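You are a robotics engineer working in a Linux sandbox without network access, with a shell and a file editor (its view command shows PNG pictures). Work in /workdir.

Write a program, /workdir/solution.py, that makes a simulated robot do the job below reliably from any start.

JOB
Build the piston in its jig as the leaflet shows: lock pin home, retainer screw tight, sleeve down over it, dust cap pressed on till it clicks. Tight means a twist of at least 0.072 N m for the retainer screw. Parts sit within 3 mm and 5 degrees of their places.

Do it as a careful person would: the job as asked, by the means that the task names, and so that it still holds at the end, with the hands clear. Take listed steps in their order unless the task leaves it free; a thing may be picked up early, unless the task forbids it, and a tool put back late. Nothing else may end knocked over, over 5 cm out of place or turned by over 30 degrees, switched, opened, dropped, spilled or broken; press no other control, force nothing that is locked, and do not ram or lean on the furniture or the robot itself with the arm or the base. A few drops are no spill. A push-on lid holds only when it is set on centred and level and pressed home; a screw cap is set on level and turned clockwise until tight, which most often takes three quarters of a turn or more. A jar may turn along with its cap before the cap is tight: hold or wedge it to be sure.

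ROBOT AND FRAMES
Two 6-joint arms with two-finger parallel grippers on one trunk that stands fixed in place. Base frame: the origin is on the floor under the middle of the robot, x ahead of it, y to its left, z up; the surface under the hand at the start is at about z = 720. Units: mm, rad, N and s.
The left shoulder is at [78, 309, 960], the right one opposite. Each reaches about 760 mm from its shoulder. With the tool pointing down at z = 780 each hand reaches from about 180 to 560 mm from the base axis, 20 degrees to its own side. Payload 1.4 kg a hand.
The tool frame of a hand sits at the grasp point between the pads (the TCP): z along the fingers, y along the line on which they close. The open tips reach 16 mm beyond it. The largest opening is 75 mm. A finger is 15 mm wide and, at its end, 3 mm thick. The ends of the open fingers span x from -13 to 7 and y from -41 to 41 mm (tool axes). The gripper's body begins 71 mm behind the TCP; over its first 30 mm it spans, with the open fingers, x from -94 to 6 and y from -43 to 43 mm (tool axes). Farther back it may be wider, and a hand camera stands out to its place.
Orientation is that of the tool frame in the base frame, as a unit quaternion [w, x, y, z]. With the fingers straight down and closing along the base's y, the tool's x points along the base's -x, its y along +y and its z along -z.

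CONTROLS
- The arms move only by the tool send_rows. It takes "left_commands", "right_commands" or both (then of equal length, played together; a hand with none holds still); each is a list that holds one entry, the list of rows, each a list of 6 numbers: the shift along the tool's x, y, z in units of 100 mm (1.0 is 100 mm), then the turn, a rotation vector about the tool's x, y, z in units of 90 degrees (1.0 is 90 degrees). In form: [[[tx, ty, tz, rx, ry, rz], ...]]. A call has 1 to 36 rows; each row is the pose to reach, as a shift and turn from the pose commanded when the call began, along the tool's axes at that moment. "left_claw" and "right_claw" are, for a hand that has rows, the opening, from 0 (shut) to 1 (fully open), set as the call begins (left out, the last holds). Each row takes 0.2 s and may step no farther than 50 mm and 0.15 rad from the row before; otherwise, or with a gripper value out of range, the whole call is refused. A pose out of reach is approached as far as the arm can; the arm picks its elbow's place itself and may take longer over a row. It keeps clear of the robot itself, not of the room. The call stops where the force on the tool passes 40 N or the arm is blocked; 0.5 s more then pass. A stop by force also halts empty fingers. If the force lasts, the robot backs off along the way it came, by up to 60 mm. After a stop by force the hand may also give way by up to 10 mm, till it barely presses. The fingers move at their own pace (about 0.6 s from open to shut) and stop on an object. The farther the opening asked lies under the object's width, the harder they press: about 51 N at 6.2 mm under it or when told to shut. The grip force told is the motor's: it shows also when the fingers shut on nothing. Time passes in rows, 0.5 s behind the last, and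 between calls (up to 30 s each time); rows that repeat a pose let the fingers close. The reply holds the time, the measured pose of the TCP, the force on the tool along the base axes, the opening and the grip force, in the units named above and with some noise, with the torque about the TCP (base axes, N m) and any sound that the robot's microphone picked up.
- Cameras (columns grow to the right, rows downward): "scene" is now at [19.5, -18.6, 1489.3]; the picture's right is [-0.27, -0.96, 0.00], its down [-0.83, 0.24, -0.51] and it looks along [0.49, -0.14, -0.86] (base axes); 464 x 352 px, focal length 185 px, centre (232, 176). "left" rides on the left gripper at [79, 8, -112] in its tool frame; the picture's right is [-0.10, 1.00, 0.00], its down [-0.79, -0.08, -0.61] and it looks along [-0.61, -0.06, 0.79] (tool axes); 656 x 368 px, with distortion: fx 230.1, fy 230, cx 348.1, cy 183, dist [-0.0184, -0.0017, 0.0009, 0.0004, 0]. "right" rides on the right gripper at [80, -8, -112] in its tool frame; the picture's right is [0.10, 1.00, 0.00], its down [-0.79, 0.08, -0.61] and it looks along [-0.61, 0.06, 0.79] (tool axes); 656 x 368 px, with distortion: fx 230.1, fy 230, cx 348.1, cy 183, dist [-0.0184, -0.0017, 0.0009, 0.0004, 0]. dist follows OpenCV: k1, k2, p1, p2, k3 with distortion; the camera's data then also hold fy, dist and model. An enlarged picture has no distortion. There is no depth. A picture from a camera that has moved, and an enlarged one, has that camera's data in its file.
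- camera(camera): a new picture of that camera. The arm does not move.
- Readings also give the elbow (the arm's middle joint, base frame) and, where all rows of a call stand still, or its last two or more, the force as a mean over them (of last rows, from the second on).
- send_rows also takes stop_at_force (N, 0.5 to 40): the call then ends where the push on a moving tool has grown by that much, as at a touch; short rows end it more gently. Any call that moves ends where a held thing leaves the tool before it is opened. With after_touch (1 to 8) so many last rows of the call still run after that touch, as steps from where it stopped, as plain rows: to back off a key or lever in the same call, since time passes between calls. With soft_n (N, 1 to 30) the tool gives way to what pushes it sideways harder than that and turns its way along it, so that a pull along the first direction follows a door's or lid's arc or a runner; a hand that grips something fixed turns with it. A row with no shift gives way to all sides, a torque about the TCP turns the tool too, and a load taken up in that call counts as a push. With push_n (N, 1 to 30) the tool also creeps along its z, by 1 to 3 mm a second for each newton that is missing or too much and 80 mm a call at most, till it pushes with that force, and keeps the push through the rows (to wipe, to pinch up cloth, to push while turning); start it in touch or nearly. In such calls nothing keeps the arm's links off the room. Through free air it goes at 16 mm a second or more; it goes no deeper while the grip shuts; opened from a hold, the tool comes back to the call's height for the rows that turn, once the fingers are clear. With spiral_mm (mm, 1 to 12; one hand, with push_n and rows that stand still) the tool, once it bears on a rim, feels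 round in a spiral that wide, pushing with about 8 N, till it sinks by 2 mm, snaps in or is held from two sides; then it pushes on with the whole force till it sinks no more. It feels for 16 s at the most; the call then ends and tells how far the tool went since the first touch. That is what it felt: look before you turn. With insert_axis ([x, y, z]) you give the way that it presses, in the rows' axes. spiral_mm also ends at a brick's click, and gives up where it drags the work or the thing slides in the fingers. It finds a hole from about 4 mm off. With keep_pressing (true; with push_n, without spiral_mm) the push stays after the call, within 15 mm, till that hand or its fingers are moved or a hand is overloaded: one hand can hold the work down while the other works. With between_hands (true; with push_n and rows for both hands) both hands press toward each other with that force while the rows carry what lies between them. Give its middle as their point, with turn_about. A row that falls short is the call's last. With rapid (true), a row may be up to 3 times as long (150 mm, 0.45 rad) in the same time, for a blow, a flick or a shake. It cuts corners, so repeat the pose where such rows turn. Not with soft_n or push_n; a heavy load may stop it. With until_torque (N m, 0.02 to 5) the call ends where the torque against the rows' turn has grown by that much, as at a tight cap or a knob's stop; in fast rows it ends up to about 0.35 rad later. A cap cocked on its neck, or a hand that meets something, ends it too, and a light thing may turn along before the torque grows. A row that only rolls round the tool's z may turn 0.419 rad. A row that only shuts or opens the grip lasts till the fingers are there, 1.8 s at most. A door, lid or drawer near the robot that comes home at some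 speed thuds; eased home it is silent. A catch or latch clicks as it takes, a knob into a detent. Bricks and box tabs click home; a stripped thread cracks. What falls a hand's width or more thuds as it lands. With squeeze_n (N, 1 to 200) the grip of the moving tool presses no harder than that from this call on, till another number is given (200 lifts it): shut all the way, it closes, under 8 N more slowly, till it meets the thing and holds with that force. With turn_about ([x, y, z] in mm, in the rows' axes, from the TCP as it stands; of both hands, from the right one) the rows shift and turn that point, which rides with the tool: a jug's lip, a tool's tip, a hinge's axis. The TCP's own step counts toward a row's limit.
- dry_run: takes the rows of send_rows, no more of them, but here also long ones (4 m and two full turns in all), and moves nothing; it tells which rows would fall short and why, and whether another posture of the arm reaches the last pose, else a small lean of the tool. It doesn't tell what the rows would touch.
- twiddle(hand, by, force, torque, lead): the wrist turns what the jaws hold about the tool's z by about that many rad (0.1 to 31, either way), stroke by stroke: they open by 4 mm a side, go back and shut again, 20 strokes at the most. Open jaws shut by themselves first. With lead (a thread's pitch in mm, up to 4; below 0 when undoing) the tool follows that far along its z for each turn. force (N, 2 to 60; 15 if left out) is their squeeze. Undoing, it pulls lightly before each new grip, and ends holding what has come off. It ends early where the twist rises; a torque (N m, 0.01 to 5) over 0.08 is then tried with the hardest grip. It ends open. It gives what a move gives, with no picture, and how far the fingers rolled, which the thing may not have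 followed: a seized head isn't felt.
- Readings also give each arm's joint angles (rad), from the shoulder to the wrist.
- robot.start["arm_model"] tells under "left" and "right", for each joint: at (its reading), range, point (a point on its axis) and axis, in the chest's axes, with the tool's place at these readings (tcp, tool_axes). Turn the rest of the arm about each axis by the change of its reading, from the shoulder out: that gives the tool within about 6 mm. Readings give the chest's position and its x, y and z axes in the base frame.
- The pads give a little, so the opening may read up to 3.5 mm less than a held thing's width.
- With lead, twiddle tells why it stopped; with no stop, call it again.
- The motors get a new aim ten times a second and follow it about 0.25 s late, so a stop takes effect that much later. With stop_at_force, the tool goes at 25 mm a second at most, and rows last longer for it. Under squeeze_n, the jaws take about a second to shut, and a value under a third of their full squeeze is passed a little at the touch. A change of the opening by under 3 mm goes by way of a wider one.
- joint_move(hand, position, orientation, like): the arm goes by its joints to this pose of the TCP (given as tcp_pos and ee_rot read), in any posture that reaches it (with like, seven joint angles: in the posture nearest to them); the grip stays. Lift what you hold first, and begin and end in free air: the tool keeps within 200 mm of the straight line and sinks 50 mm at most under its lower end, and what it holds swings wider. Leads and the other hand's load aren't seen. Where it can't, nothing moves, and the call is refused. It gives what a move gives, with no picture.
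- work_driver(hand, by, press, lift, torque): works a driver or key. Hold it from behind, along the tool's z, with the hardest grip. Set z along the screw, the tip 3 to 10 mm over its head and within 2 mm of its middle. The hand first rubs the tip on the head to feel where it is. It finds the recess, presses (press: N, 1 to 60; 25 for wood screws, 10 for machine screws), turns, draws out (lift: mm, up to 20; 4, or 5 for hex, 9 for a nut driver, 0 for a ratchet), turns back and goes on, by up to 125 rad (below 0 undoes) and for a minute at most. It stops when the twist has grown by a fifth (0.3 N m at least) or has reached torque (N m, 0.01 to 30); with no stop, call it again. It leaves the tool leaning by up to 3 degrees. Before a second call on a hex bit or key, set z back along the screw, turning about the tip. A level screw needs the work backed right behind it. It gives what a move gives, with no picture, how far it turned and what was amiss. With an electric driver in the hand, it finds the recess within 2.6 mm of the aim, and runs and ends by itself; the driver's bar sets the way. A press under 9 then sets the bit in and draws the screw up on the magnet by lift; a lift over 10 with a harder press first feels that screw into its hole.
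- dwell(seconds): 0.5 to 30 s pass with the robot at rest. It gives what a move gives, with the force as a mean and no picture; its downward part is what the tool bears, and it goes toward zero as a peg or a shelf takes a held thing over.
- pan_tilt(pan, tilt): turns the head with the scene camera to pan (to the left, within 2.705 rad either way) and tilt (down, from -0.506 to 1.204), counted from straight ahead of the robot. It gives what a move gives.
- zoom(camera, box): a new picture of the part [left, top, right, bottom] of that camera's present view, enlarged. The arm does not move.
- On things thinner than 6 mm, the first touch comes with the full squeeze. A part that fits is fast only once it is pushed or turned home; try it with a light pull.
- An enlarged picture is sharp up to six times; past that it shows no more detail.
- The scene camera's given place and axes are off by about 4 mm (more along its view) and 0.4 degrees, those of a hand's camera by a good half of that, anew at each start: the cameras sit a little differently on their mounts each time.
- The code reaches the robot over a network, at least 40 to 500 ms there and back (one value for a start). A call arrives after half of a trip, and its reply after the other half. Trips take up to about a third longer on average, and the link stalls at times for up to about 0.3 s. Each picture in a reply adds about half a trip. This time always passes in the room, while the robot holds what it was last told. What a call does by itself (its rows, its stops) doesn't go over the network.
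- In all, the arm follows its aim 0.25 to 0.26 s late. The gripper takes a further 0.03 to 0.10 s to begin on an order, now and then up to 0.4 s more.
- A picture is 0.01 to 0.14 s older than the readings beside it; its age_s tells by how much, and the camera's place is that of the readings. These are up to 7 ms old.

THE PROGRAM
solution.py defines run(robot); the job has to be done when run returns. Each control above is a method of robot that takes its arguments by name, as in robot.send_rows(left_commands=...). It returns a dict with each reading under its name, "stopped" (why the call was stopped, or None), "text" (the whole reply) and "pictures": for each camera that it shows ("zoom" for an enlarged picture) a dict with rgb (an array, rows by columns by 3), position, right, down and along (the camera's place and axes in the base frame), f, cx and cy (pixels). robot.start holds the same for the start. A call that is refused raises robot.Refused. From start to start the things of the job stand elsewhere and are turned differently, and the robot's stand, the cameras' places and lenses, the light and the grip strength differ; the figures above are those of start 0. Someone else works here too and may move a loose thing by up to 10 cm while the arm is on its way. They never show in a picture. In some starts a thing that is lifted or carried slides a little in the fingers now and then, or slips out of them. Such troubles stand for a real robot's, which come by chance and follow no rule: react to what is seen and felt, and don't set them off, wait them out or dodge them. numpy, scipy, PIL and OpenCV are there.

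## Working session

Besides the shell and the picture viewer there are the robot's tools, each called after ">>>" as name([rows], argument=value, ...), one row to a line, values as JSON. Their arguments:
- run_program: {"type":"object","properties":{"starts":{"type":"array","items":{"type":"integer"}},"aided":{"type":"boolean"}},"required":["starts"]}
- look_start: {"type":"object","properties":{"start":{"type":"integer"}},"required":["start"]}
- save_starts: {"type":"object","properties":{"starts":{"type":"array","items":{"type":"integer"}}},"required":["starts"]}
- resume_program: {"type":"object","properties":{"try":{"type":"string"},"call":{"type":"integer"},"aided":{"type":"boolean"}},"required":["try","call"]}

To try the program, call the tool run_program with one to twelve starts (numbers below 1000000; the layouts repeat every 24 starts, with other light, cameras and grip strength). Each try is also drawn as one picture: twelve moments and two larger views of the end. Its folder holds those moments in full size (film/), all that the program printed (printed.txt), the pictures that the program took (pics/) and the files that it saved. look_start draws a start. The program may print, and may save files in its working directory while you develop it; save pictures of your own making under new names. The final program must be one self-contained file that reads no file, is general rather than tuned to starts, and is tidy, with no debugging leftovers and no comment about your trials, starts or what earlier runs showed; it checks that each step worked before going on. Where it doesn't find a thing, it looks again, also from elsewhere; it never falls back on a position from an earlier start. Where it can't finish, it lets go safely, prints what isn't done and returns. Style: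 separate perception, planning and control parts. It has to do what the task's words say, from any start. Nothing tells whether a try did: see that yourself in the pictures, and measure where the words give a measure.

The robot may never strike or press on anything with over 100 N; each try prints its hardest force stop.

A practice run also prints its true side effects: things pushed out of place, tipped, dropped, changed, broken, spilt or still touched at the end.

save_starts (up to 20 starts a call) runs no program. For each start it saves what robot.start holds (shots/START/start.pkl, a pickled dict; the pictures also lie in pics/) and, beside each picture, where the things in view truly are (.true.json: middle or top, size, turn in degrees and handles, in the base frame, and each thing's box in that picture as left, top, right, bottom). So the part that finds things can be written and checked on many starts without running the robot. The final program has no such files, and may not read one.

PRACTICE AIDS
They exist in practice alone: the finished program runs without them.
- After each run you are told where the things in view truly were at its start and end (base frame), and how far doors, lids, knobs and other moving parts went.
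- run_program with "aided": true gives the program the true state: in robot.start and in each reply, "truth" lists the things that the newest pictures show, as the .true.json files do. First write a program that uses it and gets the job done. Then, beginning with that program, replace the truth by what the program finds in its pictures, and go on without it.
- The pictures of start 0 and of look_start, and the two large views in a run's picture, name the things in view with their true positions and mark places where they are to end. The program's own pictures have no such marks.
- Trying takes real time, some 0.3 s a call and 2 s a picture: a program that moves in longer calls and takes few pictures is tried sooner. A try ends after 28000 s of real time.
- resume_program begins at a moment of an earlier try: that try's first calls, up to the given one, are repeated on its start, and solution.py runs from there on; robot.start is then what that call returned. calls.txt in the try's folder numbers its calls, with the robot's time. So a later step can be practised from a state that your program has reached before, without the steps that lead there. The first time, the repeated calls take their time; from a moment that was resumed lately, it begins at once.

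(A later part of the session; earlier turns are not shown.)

```bash
cd /workdir; cat src/32_eyes.py src/40_planner.py
```

```text
class Eyes:
    """Takes the pictures and turns them into views of the bench."""

    def __init__(self, robot, bench, arms):
        self.robot, self.bench, self.arms = robot, bench, arms
        self.head = None

    def screens(self):
        """All that can stand in a camera's way."""
        hands = [(hand_shape(round(arm.width)), arm.tool) for arm in self.arms]
        loads = [(self.bench.shapes[arm.load], arm.tool @ arm.grip) for arm in self.arms if arm.load]
        return self.bench.things() + hands + loads

    def zoom(self, camera, box):
        return self.robot.zoom(camera=camera, box=[int(round(b)) for b in box])["pictures"]["zoom"]

    def face_bench(self):
        self.robot.pan_tilt(pan=0.0, tilt=1.0)
        picture = self.robot.camera(camera="scene")["pictures"]["scene"]
        self.head = View(picture["rgb"], picture["f"], (picture["cx"], picture["cy"]), camera_pose(picture))

    def overview(self, columns):
        """The bench as the head sees it, put together from enlarged pictures."""
        uv = self.head.project(np.array([[x, y, TABLE] for x in AREA[:, 0] for y in AREA[:, 1]]))
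        top, bottom = self.head.project(np.array([[700, 0, TABLE + 170], [AREA[0, 0], 0, TABLE]]))[:, 1]
        width = int(np.ceil(0.88 * np.ptp(uv[:, 0]) / columns / 29)) * 29
        height = width * 22 // 29
        rows = int(np.ceil((bottom - top) / height - 0.25))
        left, top = int(uv[:, 0].mean() - columns * width / 2), int(min(top, (top + bottom - rows * height) / 2 + 4))
        tiles = [[self.zoom("scene", [u, v, u + width, v + height]) for u in left + width * np.arange(columns)]
                 for v in top + height * np.arange(rows)]
        first = tiles[0][0]
        rgb = np.vstack([np.hstack([tile["rgb"] for tile in row]) for row in tiles])
        return View(rgb, first["f"], (first["cx"], first["cy"]), self.head.pose)

    def look(self, arm, centre, radius):
        """An enlarged view of a ball from a hand's camera."""
        pose, lens = arm.camera, arm.lens
        local = place(inv(pose), centre)
        if local[2] < 0.3 * norm(local):
            raise Trouble(f"the {arm.side} camera does not face what it should see")
        middle = np.array([lens["cx"], lens["cy"]]) + lens["f"] * local[:2] / local[2]
        half = lens["size"] * np.clip(lens["f"] * radius * norm(local) / local[2] ** 2 / lens["size"][1], 1 / 12, 0.5)
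        middle = np.clip(middle, half, lens["size"] - half)
        picture = self.zoom(arm.side, np.r_[middle - half, middle + half])
        arm.read_camera(picture)
        view = View(picture["rgb"], picture["f"], (picture["cx"], picture["cy"]), arm.camera)
        view.screens = self.screens()
        return view

    def fit_mount(self, arm):
        """Finds where the camera sits on the hand from its picture of the open fingers."""
        fingers, mount = hand_shape(round(arm.width)), arm.model.mount
        view = self.look(arm, place(arm.tool, [0, 0, 4]), 36)
        view.pose, view.screens = mount, []
        fits = [Fit([view], fingers, T, belief(T, 2, 0.004, mount[:3, 3])) for T in slide(view, fingers, HERE[None], 7)]
        if fits and fits[0].edges > 0.3:
            arm.model.mount = inv(fits[0].pose) @ mount
        return bool(fits) and fits[0].edges > 0.3

    def sight_jig(self, arm, reach):
        """Teaches the arm's model with one picture of the jig, which may show up to reach mm off its place."""
        shape, jig = self.bench.shapes["jig"], self.bench.poses["jig"]
        view = self.look(arm, place(jig, 35 * Z), 72 + reach)
        turned = shift(jig[:3, 3]) @ spin(view.pose[:3, 2], np.array([0, -1, 1]) * reach * 0.1 * DEG) @ frame(jig[:3, :3])
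        fits = [Fit([view], shape, T, belief(T, 15, 0.1), WIDE)
                for T in slide(view, shape, turned, reach)[:2]]
        fit = max(fits, key=lambda f: f.score, default=None)
        if fit is None or fit.edges < 0.42:
            return False
        arm.model.learn(arm.posture, jig @ inv(fit.pose) @ view.pose, jig, fit.information)
        return True

    def register(self, arm, view):
        """Sets a view, and the arm that took it, true on the jig."""
        shape, jig = self.bench.shapes["jig"], self.bench.poses["jig"]
        turn = adjoint(frame(jig[:3, :3].T))
        prior = np.linalg.inv(turn @ arm.model.doubt(arm.posture, jig[:3, 3], 3) @ turn.T)
        fits = [Fit([view], shape, jig, prior)]
        if fits[0].edges < 0.55:
            fits += [Fit([view], shape, T, prior, anchor=jig) for T in slide(view, shape, jig[None], 14)]
        fit = max(fits, key=lambda f: f.edges)
        if fit.edges < 0.35:
            raise Trouble(f"the {arm.side} camera does not make out the jig")
        view.pose = jig @ inv(fit.pose) @ view.pose
        arm.model.set_true(arm.posture, view.pose @ inv(arm.model.mount))
        view.screens = self.screens()
        return fit

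    def examine(self, arm, name, reach=12.0):
        """Finds a loose thing anew in a hand's picture, within reach of where it is believed to lie."""
        kind, T, middle = KINDS[name], self.bench.poses[name], self.bench.middle(name)
        view = self.look(arm, middle, kind.radius + reach)
        turns = np.arange(-21, 22, 3) * DEG if len(kind.headings(T)) > 1 else np.zeros(1)
        fits = [settle_on(view, kind, shift(middle) @ spin(Z, turns) @ shift(-middle) @ T, reach, height=4)]
        if not fits[0] or fits[0].score < 0.55:
            fits += [settle_on(view, kind, kind.lying(rest, middle, kind.headings(rest)), reach, height=4)
                     for rest in kind.rests]
        fit = max(filter(None, fits), key=lambda f: f.score, default=None)
        if fit is None or fit.score < 0.3:
            return False
        sunk = shift((middle - place(fit.pose, kind.middle)) * Z)
        arm.model.set_true(arm.posture, sunk @ arm.tool)
        self.bench.poses[name] = sunk @ fit.pose
        return True

    def fit_load(self, arm, views, shifts, turns):
        """Fits what a hand holds; it may have slid, or turned about the line between the pads."""
        shape, T = self.bench.shapes[arm.load], arm.tool @ arm.grip
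        pinch = place(inv(arm.grip), 9 * Z)

        def fit_from(start):
            return Fit(views, shape, start, belief(start, shifts, turns, pinch, arm.tool), WIDE)

        def merit(fit):
            return fit.score - 0.4 / len(views) ** 2 * angle_between(fit.pose[:3, 2], T[:3, 2])

        fits = [fit_from(T)]
        if fits[0].worst < 0.42 or len(views) == 1:
            pivots = arm.tool @ shift(9 * Z) @ spin(Y, np.arange(-30, 31, 3) * DEG) @ shift(-9 * Z) @ arm.grip
            fits += [fit_from(start) for view in views for start in slide(view, shape, pivots, 8)[:3]]
        return max(fits, key=merit)

    def check_grip(self, arm):
        """Measures how a part sits in the hand."""
        kind = KINDS[arm.load]
        view = self.look(arm, place(arm.tool @ arm.grip, kind.middle), kind.radius + 6)
        fit = self.fit_load(arm, [view], np.array([2.5, 0.7, 2.5]), np.array([0.04, 0.08, 0.04]))
        if fit.edges > 0.3:
            arm.grip = inv(arm.tool) @ fit.pose
        return fit.edges > 0.3

    def views_of(self, arms, point, radius):
        """Views of a ball near the jig from the hands that can be set true on the jig."""
        jig = place(self.bench.poses["jig"], 35 * Z)
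        views = []
        for arm in arms:
            try:
                self.register(arm, self.look(arm, (jig + point) / 2, 60 + norm(jig - point) / 2))
                views.append(self.look(arm, point, radius))
            except Trouble:
                continue
        if not views:
            raise Trouble("no camera makes out the jig")
        for view in views:
            view.screens = self.screens()
        return views

    def fit_seated(self, name, views):
        """Refines the place of a part that is known to sit level in its seat."""
        T = self.bench.poses[name]
        fit = Fit(views, self.bench.shapes[name], T, belief(T, np.array([0.5, 0.5, 0.15]), np.array([0.002, 0.002, 0.01])))
        if fit.edges > 0.4:
            self.bench.poses[name] = fit.pose
        return fit

    def inspect(self, arms, part, seat):
        """Measures a part that was let go at or near its seat; gives its twist from there, or None if it is not there."""
        kind, T = KINDS[part.name], self.bench.poses[part.name]
        views = self.views_of(arms, place(T, part.shown), min(kind.radius, 35) + 10)
        starts = [T, seat] + [start for view in views for start in slide(view, kind.shape, T[None], 8)]
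        fit = max((Fit(views, kind.shape, start, belief(start, 1.5, 0.03), WIDE) for start in starts), key=lambda f: f.score)
        if fit.score < 0.22:
            return None
        self.bench.poses[part.name] = fit.pose
        return untwist(inv(seat) @ fit.pose)

    def measure(self, arm, observers, part):
        """Measures where a held part is, and the thing that it goes onto, from two sides."""
        T, kind = arm.tool @ arm.grip, KINDS[part.name]
        size = min(kind.radius, 45)
        views = self.views_of([arm, *observers], place(T, part.tip + unit(kind.middle - part.tip) * 0.5 * size), size + 16)
        if part.on != "jig":
            self.fit_seated(part.on, views)
        fit = self.fit_load(arm, views, 1.5, 0.04)
        if fit.edges < 0.3:
            raise Trouble(f"the {part.name} is not to be seen in the hand")
        arm.grip = inv(arm.tool) @ fit.pose
# ======================================================================================================
# Planning
# ======================================================================================================

LEVERS = np.array([500, 500, 400, 280, 280, 170])
ROOM = [Prism(shift([0, 0, 700]), [165, 450, 200]), Prism(shift([0, 0, 1200]), [60, 60, 400], 60),
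        Prism(shift([900, 0, 900]), [100, 900, 400])]
FAR = 60.0


class Planner:
    """Finds postures and ways that keep the arms clear of the things, of the room and of each other."""

    def __init__(self, bench, arms):
        self.bench, self.arms = bench, arms
        self.random = np.random.default_rng(0)

    def other(self, arm):
        return next(a for a in self.arms if a is not arm)

    def load_balls(self, arm):
        if arm.load is None:
            return np.zeros((0, 4))
        skin = place(arm.grip, self.bench.shapes[arm.load].skin)
        return np.c_[skin, np.ones(len(skin))][::1 + len(skin) // 60]

    def taken_up_by(self, arm):
        """The balls that cover an arm where it is and where it is about to go."""
        spots, sizes = arm.model.balls(np.array([arm.posture, *arm.reserved]), arm.width, self.load_balls(arm))
        return spots.reshape(-1, 3), np.tile(sizes, len(spots))

    def clearance(self, arm, q, opening=None, extra=None, but=(), alone=False):
        """For each posture, the least distance of arm, hand and load from all but the things in but (up to FAR)."""
        q = np.atleast_2d(q)
        least = np.full(len(q), -FAR)
        ok = self.within_range(arm, q)
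        if ok.any():
            centres, radii = arm.model.balls(q[ok], arm.width if opening is None else opening,
                                             self.load_balls(arm) if extra is None else extra)
            gaps = np.minimum(centres[..., 2] - TABLE - radii, FAR)
            radii = np.broadcast_to(radii, gaps.shape)
            squares = (centres ** 2).sum(-1)
            for prism in self.bench.prisms(but) + ROOM:
                middle = prism.pose[:3, 3]
                near = squares - 2 * centres @ middle + middle @ middle < (norm(prism.half) + radii + gaps) ** 2
                near[:, :3] = False
                if near.any():
                    gaps[near] = np.minimum(gaps[near], prism.distance(centres[near]) - radii[near])
            least[ok] = gaps.min(1)
            if not alone:
                spots, sizes = self.taken_up_by(self.other(arm))
                apart = np.sqrt(abs(squares[..., None] - 2 * centres @ spots.T + (spots ** 2).sum(1)))
                least[ok] = np.minimum(least[ok], (apart - sizes - radii[..., None]).min((1, 2)) - 10)
        return least

    @staticmethod
    def within_range(arm, q, slack=0.04):
        return arm.kinematics.slack(q) > slack

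    def route(self, arm, goal, margin=25.0):
        """Postures that lead to the goal; close to both ends the margin shrinks to what is there."""
        ends = np.array([arm.posture, goal])
        poses, room = arm.model.tool(ends), self.clearance(arm, ends)
        nodes = np.vstack([ends, self.stopovers(arm, poses, margin)])
        lengths = norm((nodes[:, None] - nodes) * LEVERS, axis=2) + 30
        checked = set()
        for _ in range(150):
            total, previous = dijkstra(lengths, indices=0, return_predecessors=True)
            if total[1] > 1e6:
                break
            stops = [1]
            while stops[0]:
                stops.insert(0, previous[stops[0]])
            for a, b in zip(stops, stops[1:]):
                if (a, b) not in checked:
                    q = np.linspace(nodes[a], nodes[b], int(lengths[a, b] / 14) + 2)
                    away = norm(arm.model.tool(q)[:, None, :3, 3] - poses[:, :3, 3], axis=2)
                    if (self.clearance(arm, q) < np.minimum(margin, (room - 1.5 + 0.25 * away).min(1))).any():
                        lengths[a, b] = lengths[b, a] = 1e7
                        break
                    checked.add((a, b))
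            else:
                return nodes[stops[1:]]
        if margin > 15:
            return self.route(arm, goal, 14.0)
        raise Trouble(f"no free way for the {arm.side} arm")

    def stopovers(self, arm, ends, margin):
        """Free postures above and behind both ends of a way, and scattered between them."""
        random, count = self.random, 150
        inward = unit((arm.kinematics.base - ends[:, :3, 3]) * [1, 1, 0])
        near = [shift(up * Z + back * inward[i]) @ ends[i] for i in (0, 1) for up, back in
                ((30, 0), (60, 0), (110, 0), (180, 0), (40, 40), (90, 60), (160, 90), (0, 60), (30, 130))]
        near += [T @ shift(-back * Z) for T in ends for back in (40, 90)]
        poses = between(ends[0], ends[1], count - 1)
        poses[:, :3, :3] = rotation(np.outer(random.normal(0, 0.4, count), Z)) @ poses[:, :3, :3]
        poses[:, :3, 3] += random.normal(0, 90, (count, 3)) + 60 * Z + 70 * inward.mean(0)
        q = arm.model.solve(np.vstack([near, poses]), 1)
        needed = np.r_[np.full(len(near), min(margin, 8)), np.full(count, margin + 5)]
        return q[self.clearance(arm, q) > needed][:70]

    def viewpoints(self, arm, target, distances, margin=25.0, lift=(12, 26), but=(), count=1500):
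        """Free postures, and their cameras' places, from which the hand's camera sees a target past its fingers."""
        random = self.random
        wrist = random.uniform([-1.5, -1.0, -1.9], [0.3, 1.0, 1.9], (count, 3))
        R = spin(Z, bearing(target - arm.kinematics.base)) @ spin(Y, wrist[:, 0]) @ spin(X, wrist[:, 1]) @ spin(Z, wrist[:, 2]) @ DOWN
        aside, up = random.uniform(-0.3, 0.3, count), random.uniform(*lift, count) * DEG
        seen_at = unit(np.c_[aside, -np.tan(up), np.ones(count)]) * random.uniform(*distances, (count, 1))
        q = arm.model.solve(shift(target) @ R @ shift(-place(arm.model.mount, seen_at)), 1)
        q = q[self.within_range(arm, q, 0.1)]
        q = q[self.clearance(arm, q) > margin]
        eyes = (arm.model.tool(q) @ arm.model.mount)[:, :3, 3]
        clear = self.in_sight(arm, eyes, target, but)
        return q[clear], eyes[clear]

    def lookout(self, arm, target, but):
        """A posture from which a hand sees the target from low down and across the other hand's line of sight."""
        across = bearing(self.other(arm).camera[:3, 3] - target)
        for margin in (30, 18):
            q, eyes = self.viewpoints(arm, target, (165, 260), margin, but=but, count=3000)
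            if len(q):
                way = unit(eyes - target)
                cost = 2 * np.cos(bearing(way) - across) ** 2 + 6 * (way[:, 2] - 0.42) ** 2 + norm(eyes - target, axis=1) / 120
                cost += 2 * np.maximum(way[:, 0] - 0.2, 0) + 0.15 / arm.kinematics.slack(q)
                return q[cost.argmin()]
        return None

    def in_sight(self, arm, eyes, target, but=(), beam=6.0):
        """From which of the eyes neither a thing nor the other arm stands before the target."""
        ways = unit(eyes - target)
        lines = target + ways[:, None] * np.arange(12, 150, 8)[:, None]
        clear = np.ones(len(eyes), bool)
        for prism in self.bench.prisms(but):
            clear &= prism.distance(lines).min(1) > 2
        other = self.other(arm)
        spots, sizes = other.model.balls(other.posture, other.width)
        along = np.clip(ways @ (spots - target).T, 0, norm(eyes - target, axis=1)[:, None])
        gaps = norm(target + along[..., None] * ways[:, None] - spots, axis=2) - sizes
        return clear & ((gaps > np.minimum(beam, 0.2 * along)) | (along < 4)).all(1)
```

```bash
cd /workdir; cat src/41_grasps.py src/50_arm.py
```

```text
def raised(T, height):
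    """The tool's pose moved as straight up as it can be without a step toward either jaw."""
    jaws = T[..., :3, 1]
    return shift(height * unit(Z - jaws[..., 2:] * jaws)) @ T


class Move:
    """A hand's grasp on a part (the tool in the part's frame), and the pose in which it sets the part down."""

    def __init__(self, arm, hold, spare, grasp, goal, cost):
        self.arm, self.hold, self.grasp, self.goal, self.cost = arm, hold, grasp, goal, cost
        self.opening = min(OPEN, hold.width + spare)


class GraspPlanner:
    """Chooses hand and grasp so that a part can be both picked up and put where it has to go."""

    LIFT = 30.0

    def __init__(self, planner):
        self.planner, self.bench = planner, planner.bench

    @staticmethod
    def ease(arm, poses, level=6.0):
        """How awkward each of the tool's poses is for the arm; infinite out of reach or down on the table."""
        q = arm.kinematics.solve(poses)
        slack = arm.kinematics.slack(q)
        corners = np.array([[80, 0, -115, 1], [-90, 30, -55, 1], [-90, -30, -55, 1]])
        cost = 0.25 / np.maximum(slack, 0.01) + 0.6 * q[..., 4] ** 2 + 0.1 * q[..., 5] ** 2
        cost += level * poses[..., 2, 1] ** 2 + 0.8 * (1 + poses[..., 2, 2])
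        return np.where((slack > 0.08) & ((poses[..., 2, :] @ corners.T).min(-1) > TABLE + 8), cost, np.inf)

    @staticmethod
    def leverage(poses, seat):
        """How far the soft wrist stands beside the axis of a seat, in units of half the hand's length."""
        return norm(place(inv(seat) @ poses, [-44, 0, -240])[:, :2], axis=1) / 120

    def with_room(self, arm, cost, poses, opening, needed, but=()):
        """Adds to the costs what it takes to be in these poses with the jaws so far open."""
        cost, some = cost.copy(), np.isfinite(cost)
        if some.any():
            room = self.planner.clearance(arm, arm.model.solve(poses[some], 1), opening, np.zeros((0, 4)), but, True)
            cost[some] += np.where(room > needed, 2 / np.maximum(room - needed + 1, 1), np.inf)
        return cost

    def pick_costs(self, arm, hold, part, T, spare):
        poses, opening = T @ hold.grasps, min(OPEN, hold.width + spare)
        cost = self.ease(arm, poses)
        if part.name == "driver":
            cost[abs(hold.grasps[:, 0, 1]) > 0.01] = np.inf
        cost = self.with_room(arm, cost, poses, opening, 0.3)
        cost = self.with_room(arm, cost, poses, hold.width, 0.3, [part.name])
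        for lift in (0.3 * self.LIFT, self.LIFT):
            cost = self.with_room(arm, cost, raised(poses, lift), opening, 0.3)
        return cost

    def seat_costs(self, arm, hold, part, seat):
        if not hold.seats:
            return np.full(len(hold.grasps), np.inf)
        poses, above = (part.before(seat, distance) @ hold.grasps for distance in (part.short, part.entry + 14))
        cost = (self.ease(arm, poses) + self.ease(arm, above)) / 2
        cost += (0.1 + part.force / 16) * self.leverage(poses, seat) ** 2
        cost = self.with_room(arm, cost, poses, hold.width + 10, 2, [part.name])
        return self.with_room(arm, cost, above, hold.width, 6, [part.name])

    def costs(self, method, part, *arguments):
        return {(arm, hold): method(arm, hold, part, *arguments) for arm in self.planner.arms for hold in part.holds}

    @staticmethod
    def link(first, second, spare, goal):
        """The best move with the costs first at the one end and second at the other."""
        moves = []
        for arm, hold in first:
            total = first[arm, hold] + hold.least_alike(second[arm, hold])
            a = total.argmin()
            b = np.where(hold.alike == hold.alike[a], second[arm, hold], np.inf).argmin()
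            moves.append(Move(arm, hold, spare, hold.grasps[a], goal @ hold.grasps[b] @ inv(hold.grasps[a]), total[a]))
        return min(moves, key=lambda move: move.cost)

    def choose(self, part, seat):
        """The next move for a part, and whether that ends in its seat; if not, it lays the part out better."""
        seats = self.costs(self.seat_costs, part, seat)
        options = []
        for spare, penalty in ((18, 0), (11, 1.5), (7, 4)):
            picks = self.costs(self.pick_costs, part, self.bench.poses[part.name], spare)
            direct = self.link(picks, seats, spare, seat)
            options.append((direct.cost + penalty, direct, True))
            if min(option[0] for option in options) > 9 and part.name != "driver":
                options += [(move.cost + penalty, move, False) for move in self.lay_outs(part, spare, picks, seats)]
            cost, move, seated = min(options, key=lambda option: option[0])
            if cost < 11:
                break
        if not np.isfinite(cost):
            raise Trouble(f"no hand can get at the {part.name}")
        return move, seated

    def choose_push(self, part, seat):
        """The hand, and the pose of its shut fingers on the part, that push it home with the least strain on the wrist."""
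        moves, now = [], self.bench.poses[part.name]
        poses = seat @ part.push.grasps
        for arm in self.planner.arms:
            cost = self.ease(arm, poses, 1.0) + 2 * self.leverage(poses, seat) ** 2
            cost[cost > np.sort(cost)[150]] = np.inf
            cost = self.with_room(arm, cost, poses, 0, 6, [part.name])
            cost = self.with_room(arm, cost, part.before(now, 3) @ part.push.grasps, 0, 2)
            cost = self.with_room(arm, cost, part.before(now, 12) @ part.push.grasps, 0, 6)
            moves.append(Move(arm, part.push, 0, part.push.grasps[cost.argmin()], seat, cost.min()))
        move = min(moves, key=lambda move: move.cost)
        if not np.isfinite(move.cost):
            raise Trouble(f"no hand can push the {part.name}")
        return move

    def choose_stroke(self, seat):
        """The hand, and its poses along the longest clockwise stroke that it can easily make about the screw."""
        headings, best = np.arange(180, -181, -10) * DEG, (-np.inf, None, None)
        for arm in self.planner.arms:
            toward = bearing(seat[:3, 3] - arm.kinematics.base)
            for grasp in TURNING:
                poses = shift(seat[:3, 3]) @ spin(Z, toward + headings) @ grasp
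                cost = self.with_room(arm, self.ease(arm, poses), shift(3 * Z) @ poses, 22, 2, ["screw"])
                for a, b in itertools.combinations(range(len(poses)), 2):
                    if 3 <= b - a <= 15 and min(b - a, 13) / 2 - cost[a:b + 1].max() > best[0]:
                        best = min(b - a, 13) / 2 - cost[a:b + 1].max(), arm, poses[a:b + 1]
        if best[1] is None:
            raise Trouble("no hand can turn the screw")
        return best[1:]

    def free_spots(self, part, count=6):
        """Spots on the table with room for a part and a hand, spread over the middle of the bench."""
        x, y = grid(np.arange(300, 540, 20.0), np.arange(-300, 301, 20.0))
        spots = np.c_[x, y, np.full(len(x), TABLE + 10)]
        room = np.min([prism.distance(spots) for prism in self.bench.prisms([part.name])], 0) - KINDS[part.name].radius
        merit, chosen = np.where(room > 12, np.minimum(room, 60) - abs(y) / 15 - abs(x - 400) / 8, -np.inf), []
        while len(chosen) < count and np.isfinite(merit).any():
            chosen.append(spots[merit.argmax()])
            merit[norm(spots - chosen[-1], axis=1) < 75] = -np.inf
        return chosen

    def lay_outs(self, part, spare, picks, seats):
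        """Moves to free spots, with the cost of going on from there to the seat added."""
        kind, kept = KINDS[part.name], self.bench.poses[part.name]
        picks = {key: cost for key, cost in picks.items() if np.isfinite(cost).any()}
        seats = {key: cost for key, cost in seats.items() if np.isfinite(cost).any()}
        poses = np.array([T for spot in self.free_spots(part) for rest in kind.stable
                          for T in kind.lying(rest, spot, np.arange(0, 360, 30 if abs(rest[2, 2]) < 0.99 else 360) * DEG)])
        if not (picks and seats and len(poses)):
            return []

        def estimate(costs):
            totals = []
            for (arm, hold), cost in costs.items():
                cost = hold.least_alike(cost)
                some = np.isfinite(cost)
                totals.append((self.ease(arm, poses[:, None] @ hold.grasps[some]) + cost[some]).min(1))
            return np.min(totals, 0)

        moves = []
        for T in poses[np.argsort(estimate(picks) + np.minimum(estimate(seats), 30))[:12]]:
            self.bench.poses[part.name] = T
            move = self.link(picks, {key: self.pick_costs(*key, part, T, spare) for key in picks}, spare, T)
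            if np.isfinite(move.cost):
                again = {key: self.pick_costs(*key, part, T, 18) for key in seats}
                move.cost += min(self.link(seats, again, spare, T).cost, 30)
                moves.append(move)
            if len(moves) == 3:
                break
        self.bench.poses[part.name] = kept
        return moves
# ======================================================================================================
# Control
# ======================================================================================================

OPEN = 75.0


def camera_pose(picture):
    axes = np.transpose([picture[key] for key in ("right", "down", "along")])
    return frame(Rotation.from_matrix(axes).as_matrix(), picture["position"])


class Arm:
    """An arm and its gripper. It keeps track of what was commanded, and allows for the joints' friction and droop."""

    BAND = np.array([0.22, 1.3, 0.7, 0.75, 0.65, 0.7]) * DEG
    RUN_UP = np.array([0.55, 0.7, 0.7, 1.0, 1.0, 1.0]) * DEG
    JITTER = np.array([0.07, 0.13, 0.13, 0.17, 0.17, 0.08]) * DEG
    SHAKE = np.array([0, 0, 0, 1.6, 1.6, 2.0]) * DEG
    STIFFNESS = np.array([80, 80, 80, 5, 5, 5]) * 1e3

    def __init__(self, robot, side):
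        start = robot.start
        self.robot, self.side = robot, side
        chest = frame(np.transpose(start["chest axes"]), start["chest position"])
        self.kinematics = Kinematics(start["arm_model"][side], chest)
        self.lens = {key: start["pictures"][side][key] for key in ("f", "cx", "cy")}
        self.lens["size"] = np.array(start["pictures"][side]["rgb"].shape[1::-1])
        self.droop, self.band, self.play = np.zeros(6), self.BAND.copy(), np.zeros(6)
        self.aim = None
        self.load, self.grip = None, None
        self.reserved = []
        self.given_mount = inv(self.read(start)) @ camera_pose(start["pictures"][side])
        self.model = ArmModel(self.kinematics, self.given_mount)

    def read(self, reply):
        """Takes in the readings of a reply; gives the tool's pose as read."""
        w, *xyz = reply[self.side + "_ee_rot"]
        T = frame(Rotation.from_quat([*xyz, w]).as_matrix(), reply[self.side + "_tcp_pos"])
        self.q = self.kinematics.nearest(self.kinematics.from_readings(reply[self.side + "_joint angles"]), T)
        self.width = reply[self.side + "_gripper_width"]
        self.force = np.array(reply[self.side + "_force"])
        self.moment = np.array(reply[self.side + "_moment"])
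        self.text = reply.get("text", "")
        return T

    def read_camera(self, picture):
        """The camera's place in a picture shows whether the arm has crept since the last readings."""
        self.q = self.kinematics.nearest(self.q, camera_pose(picture) @ inv(self.given_mount))

    @property
    def posture(self):
        """The joints' angles behind the play of their gears."""
        return self.q - self.play

    @property
    def tool(self):
        return self.model.tool(self.posture)

    @property
    def camera(self):
        return self.tool @ self.model.mount

    def reach_for(self, T):
        q = self.model.solve(T)
        if np.isnan(q).any():
            raise Trouble(f"the {self.side} arm cannot reach that far")
        return q

    def jump(self, q):
        """Goes to a posture by the robot's own joint move, which also makes the command known again."""
        T = self.kinematics.pose(q + self.droop)
        x, y, z, w = Rotation.from_matrix(T[:3, :3]).as_quat()
        before = self.q
        self.read(self.robot.joint_move(hand=self.side, position=T[:3, 3].tolist(), orientation=[w, x, y, z],
                                        like=self.kinematics.to_readings(q + self.droop)))
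        self.aim = q + self.droop
        self.play = np.clip(self.play + self.q - before, -self.model.SLACK, self.model.SLACK)

    def send(self, aims, opening=None, **options):
        """Commands the postures, one a row. Raises Trouble if the robot stops the call."""
        rows = [self.aim]
        for aim in aims:
            step = untwist(inv(self.kinematics.pose(rows[-1])) @ self.kinematics.pose(aim))
            rows += list(np.linspace(rows[-1], aim, int(max(norm(step[:3]) / 46, norm(step[3:]) / 0.135)) + 2)[1:])
        if opening is not None:
            options[self.side + "_claw"] = float(np.clip(opening / OPEN, 0, 1))
        for chunk in np.array_split(np.array(rows[1:]), (len(rows) + 34) // 36):
            steps = untwist(inv(self.kinematics.pose(self.aim)) @ self.kinematics.pose(chunk))
            commands = [(steps / np.repeat([100, np.pi / 2], 3)).tolist()]
            reply = self.robot.send_rows(**{self.side + "_commands": commands}, **options)
            q = self.q
            for self.aim in chunk:
                moved = np.clip(q, self.aim - self.droop - self.band, self.aim - self.droop + self.band)
                q, self.play = moved, np.clip(self.play + moved - q, -self.model.SLACK, self.model.SLACK)
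            self.read(reply)
            if reply["stopped"]:
                self.jump(self.q)
                raise Trouble(f"the {self.side} arm was stopped: {reply['stopped']}")

    def aim_for(self, q, ways):
        """The command under which joints that come along these ways end at q; a way of 0 leaves a joint stuck."""
        return q + self.droop + ways * (self.band + self.model.SLACK) + (ways == 0) * self.play

    def strain(self, q, point, force):
        """By how much the joints give way when a point of the tool presses with that force."""
        return force @ self.kinematics.jacobian(q, point)[:3] / self.STIFFNESS

    def note_lag(self, goal, ways):
        """Learns droop and friction from where joints that came along these ways through free air have stopped."""
        lag = (goal - self.posture) * (ways != 0)
        lag *= np.where(abs(lag) > 2.5 * self.JITTER, 0.8, 0.45)
        band = np.clip(self.band + 0.4 * ways * lag, 0.5 * self.BAND, 1.8 * self.BAND)
        self.droop, self.band = self.droop + lag - ways * (band - self.band), band
        strain = self.aim - self.q
        self.droop = np.clip(self.droop, strain - 1.5 * self.band, strain + 1.5 * self.band)

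    def follow(self, postures, speed=200.0, free=True, press=np.zeros(3), **options):
        """Moves through the postures at about that speed (mm/s), easing in and out; gives the joints' last ways.

        free says that it touches nothing; press is a force that the fingertips keep up on the way.
        """
        path = np.vstack([self.posture, postures])
        legs = np.diff(path, axis=0)
        lengths = norm(legs * LEVERS, axis=1) + 1e-6
        along = np.r_[0, np.cumsum(lengths)]
        t = np.linspace(0, 1, int(along[-1] / (0.2 * speed) * 1.25) + 4)[1:]
        stations = along[-1] * (t - 0.1 * np.sin(2 * np.pi * t))
        leg = np.minimum(np.searchsorted(along, stations) - 1, len(legs) - 1)
        rows = path[leg] + legs[leg] * ((stations - along[leg]) / lengths[leg])[:, None]
        ways = np.sign(legs) * (abs(legs) * len(legs) > 0.6 * self.JITTER + 0.1 * DEG)
        strain = np.array([self.strain(q, 14 * Z, press) for q in rows]) if press.any() else 0
        self.send(self.aim_for(rows, ways[leg]) + strain, **options)
        if free:
            self.note_lag(path[-1], (abs(legs[-1]) * len(legs) > self.RUN_UP) * ways[-1])
        return ways[-1]

    def line(self, T, speed=60.0, free=True, **options):
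        """Moves the tool straight to a pose."""
        start = self.tool
        poses = between(start, T, int(norm(T[:3, 3] - start[:3, 3]) / 15) + 1)[1:]
        self.follow(self.reach_for(poses), speed, free, **options)

    def nudge(self, steps, ways):
        """Sets single joints anew: each backs off and creeps along its way to its goal, while the others stick."""
        ways = ways * (steps != 0)
        goal = self.posture + steps
        back = ways * np.maximum(self.RUN_UP + 2 * self.model.SLACK, ways * steps)
        aims = [self.aim_for(goal - back, -ways)] * 2 + list(self.aim_for(np.linspace(goal - back, goal, 7), ways))
        self.send(aims)
        self.note_lag(goal, ways)

    def lead_joint(self, point, way):
        """The joint that alone carries a point of the tool most nearly along a way, and its turn for each mm of it."""
        J = self.kinematics.jacobian(self.posture, point)[:3]
        lead = np.argmax(abs(way @ unit(J.T).T) * (norm(J, axis=0) > 120) + [0, 0.05, 0, 0, 0, 0])
        return lead, 1 / (way @ J[:, lead])

    def miss(self, T, point, way, gap, tolerance):
        """How far the tool is from standing a gap before the pose T on the lead joint's arc, and each joint's effect.

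        Both count in units of the tolerance, which is a distance and an angle.
        """
        lead, rate = self.lead_joint(point, way)
        now = self.model.tool(self.posture + np.eye(6)[lead] * rate * gap)
        J = self.kinematics.jacobian(self.posture, point)
        miss = np.r_[place(T, point) - place(now, point), rotation_vector(T[:3, :3] @ now[:3, :3].T)]
        weights = np.diag(1 / np.repeat(tolerance, 3))
        weights[:3, :3] -= np.outer(unit(J[:3, lead]), unit(J[:3, lead])) * (1 / tolerance[0] - 0.3)
        return weights @ miss, weights @ J

    def line_up(self, T, point, way, gap, tolerance, content=1.0, tries=10):
        """Sets the tool so that one joint alone can carry it into the pose T. Gives whether it had to move."""
        for attempt in range(tries):
            miss, J = self.miss(T, point, way, gap, tolerance)
            if max(norm(miss[:3]), norm(miss[3:])) < (1 + 0.06 * attempt if attempt else content):
                return attempt > 0
            if norm(miss[:3]) * tolerance[0] > 5 or norm(miss[3:]) * tolerance[1] > 2 * DEG:
                lead, rate = self.lead_joint(point, way)
                self.line(self.model.tool(self.reach_for(T) - np.eye(6)[lead] * rate * gap))
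            else:
                along = way @ unit(self.kinematics.jacobian(self.posture, point)[:3].T).T
                self.nudge(best_steps(J, miss, self.JITTER), np.where(abs(along) > 0.25, np.sign(along), 1))
        return True

    def advance(self, T, point, way, beyond=0.0, free=False):
        """Turns the lead joint alone, until a point of the tool is as far along the way as T has it, or beyond."""
        lead, rate = self.lead_joint(point, way)
        steps = np.eye(6)[lead] * rate * (self.behind(T, point, way) + beyond)
        goal = self.posture + steps
        self.send(self.aim_for(np.linspace(self.posture, goal, 7), np.sign(steps)))
        if free:
            self.note_lag(goal, np.sign(steps))

    def lean(self, T, point, force, shake=False, rows=5):
        """Goes for the pose T and, where a point of the tool is held up, presses there with that force and no other."""
        goal = self.reach_for(T)
        strain = self.strain(self.posture, point, force)
        ways = np.clip((goal - self.posture + strain) / (0.25 * DEG), -1, 1)
        aim = self.aim_for(goal, ways) + strain
        phases = np.arange(8)[:, None] * np.pi / 2 + [0, 0, 0, 0, 1.6, 0.8]
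        self.send([*np.linspace(self.aim, aim, rows + 1)[1:], *(aim + self.SHAKE * np.sin(phases))[:8 * shake], aim])

    def feed(self, T, point, way, limit, stride=9.0, enough=1.0):
        """Works a point of the tool along a way to the pose T. Where it sticks, it is pressed and urged onto the axis."""
        least, stuck, aside = self.behind(T, point, way), 0, np.zeros(3)
        forces = [0, 1, 2, 2, 2, *np.geomspace(3, limit, 2 + round(limit / 5)), limit]
        for _ in range(45):
            if least < enough or stuck == len(forces):
                break
            force = min(forces[stuck], limit)
            self.lean(shift(-way * max(least - (2 if stuck else stride), -1)) @ T, point, force * way + aside, stuck > 1)
            off = place(T, point) - place(self.tool, point)
            if way @ off < least - 1.5:
                least, stuck, aside = way @ off, max(stuck - 2, 0), 0.3 * aside
            elif way @ off < enough:
                return True
            else:
                stuck += 1
                aside = aside + 0.3 * (off - way * (way @ off)) * (stuck > 1)
                aside *= min(1, 0.8 * max(force, 1) / max(norm(aside), 1e-6))
        return least < enough

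    def twist_felt(self, point, ways):
        """The twist about the upright through a point of the tool that the joints bear beyond their friction (N m)."""
        J = self.kinematics.jacobian(self.posture, point)[[0, 1, 2, 5]] / self.STIFFNESS / self.JITTER
        return np.linalg.lstsq(J.T, (self.aim - self.q - self.droop - ways * self.band) / self.JITTER, rcond=None)[0][3] / 1000

    def behind(self, T, point, way):
        return way @ (place(T, point) - place(self.tool, point))

    def relax(self, **options):
        """Takes the strain out of the joints where they stand."""
        self.send(np.linspace(self.aim, self.q + self.droop, 4)[1:], **options)

    def set_jaws(self, opening, **options):
        self.send([self.q + self.droop] * 7, opening, **options)


def best_steps(J, miss, jitter):
    """The turns of at most four joints that are expected to leave the least of a miss."""
    best, least = None, np.inf
    for count in (1, 2, 3, 4):
        for chosen in map(list, itertools.combinations(range(6), count)):
            steps = np.zeros(6)
            steps[chosen] = np.linalg.lstsq(J[:, chosen], miss, rcond=None)[0]
            left = np.sum((miss - J @ steps) ** 2) + np.sum((J * jitter)[:, chosen] ** 2)
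            if left < least:
                best, least = steps, left
    return best
```

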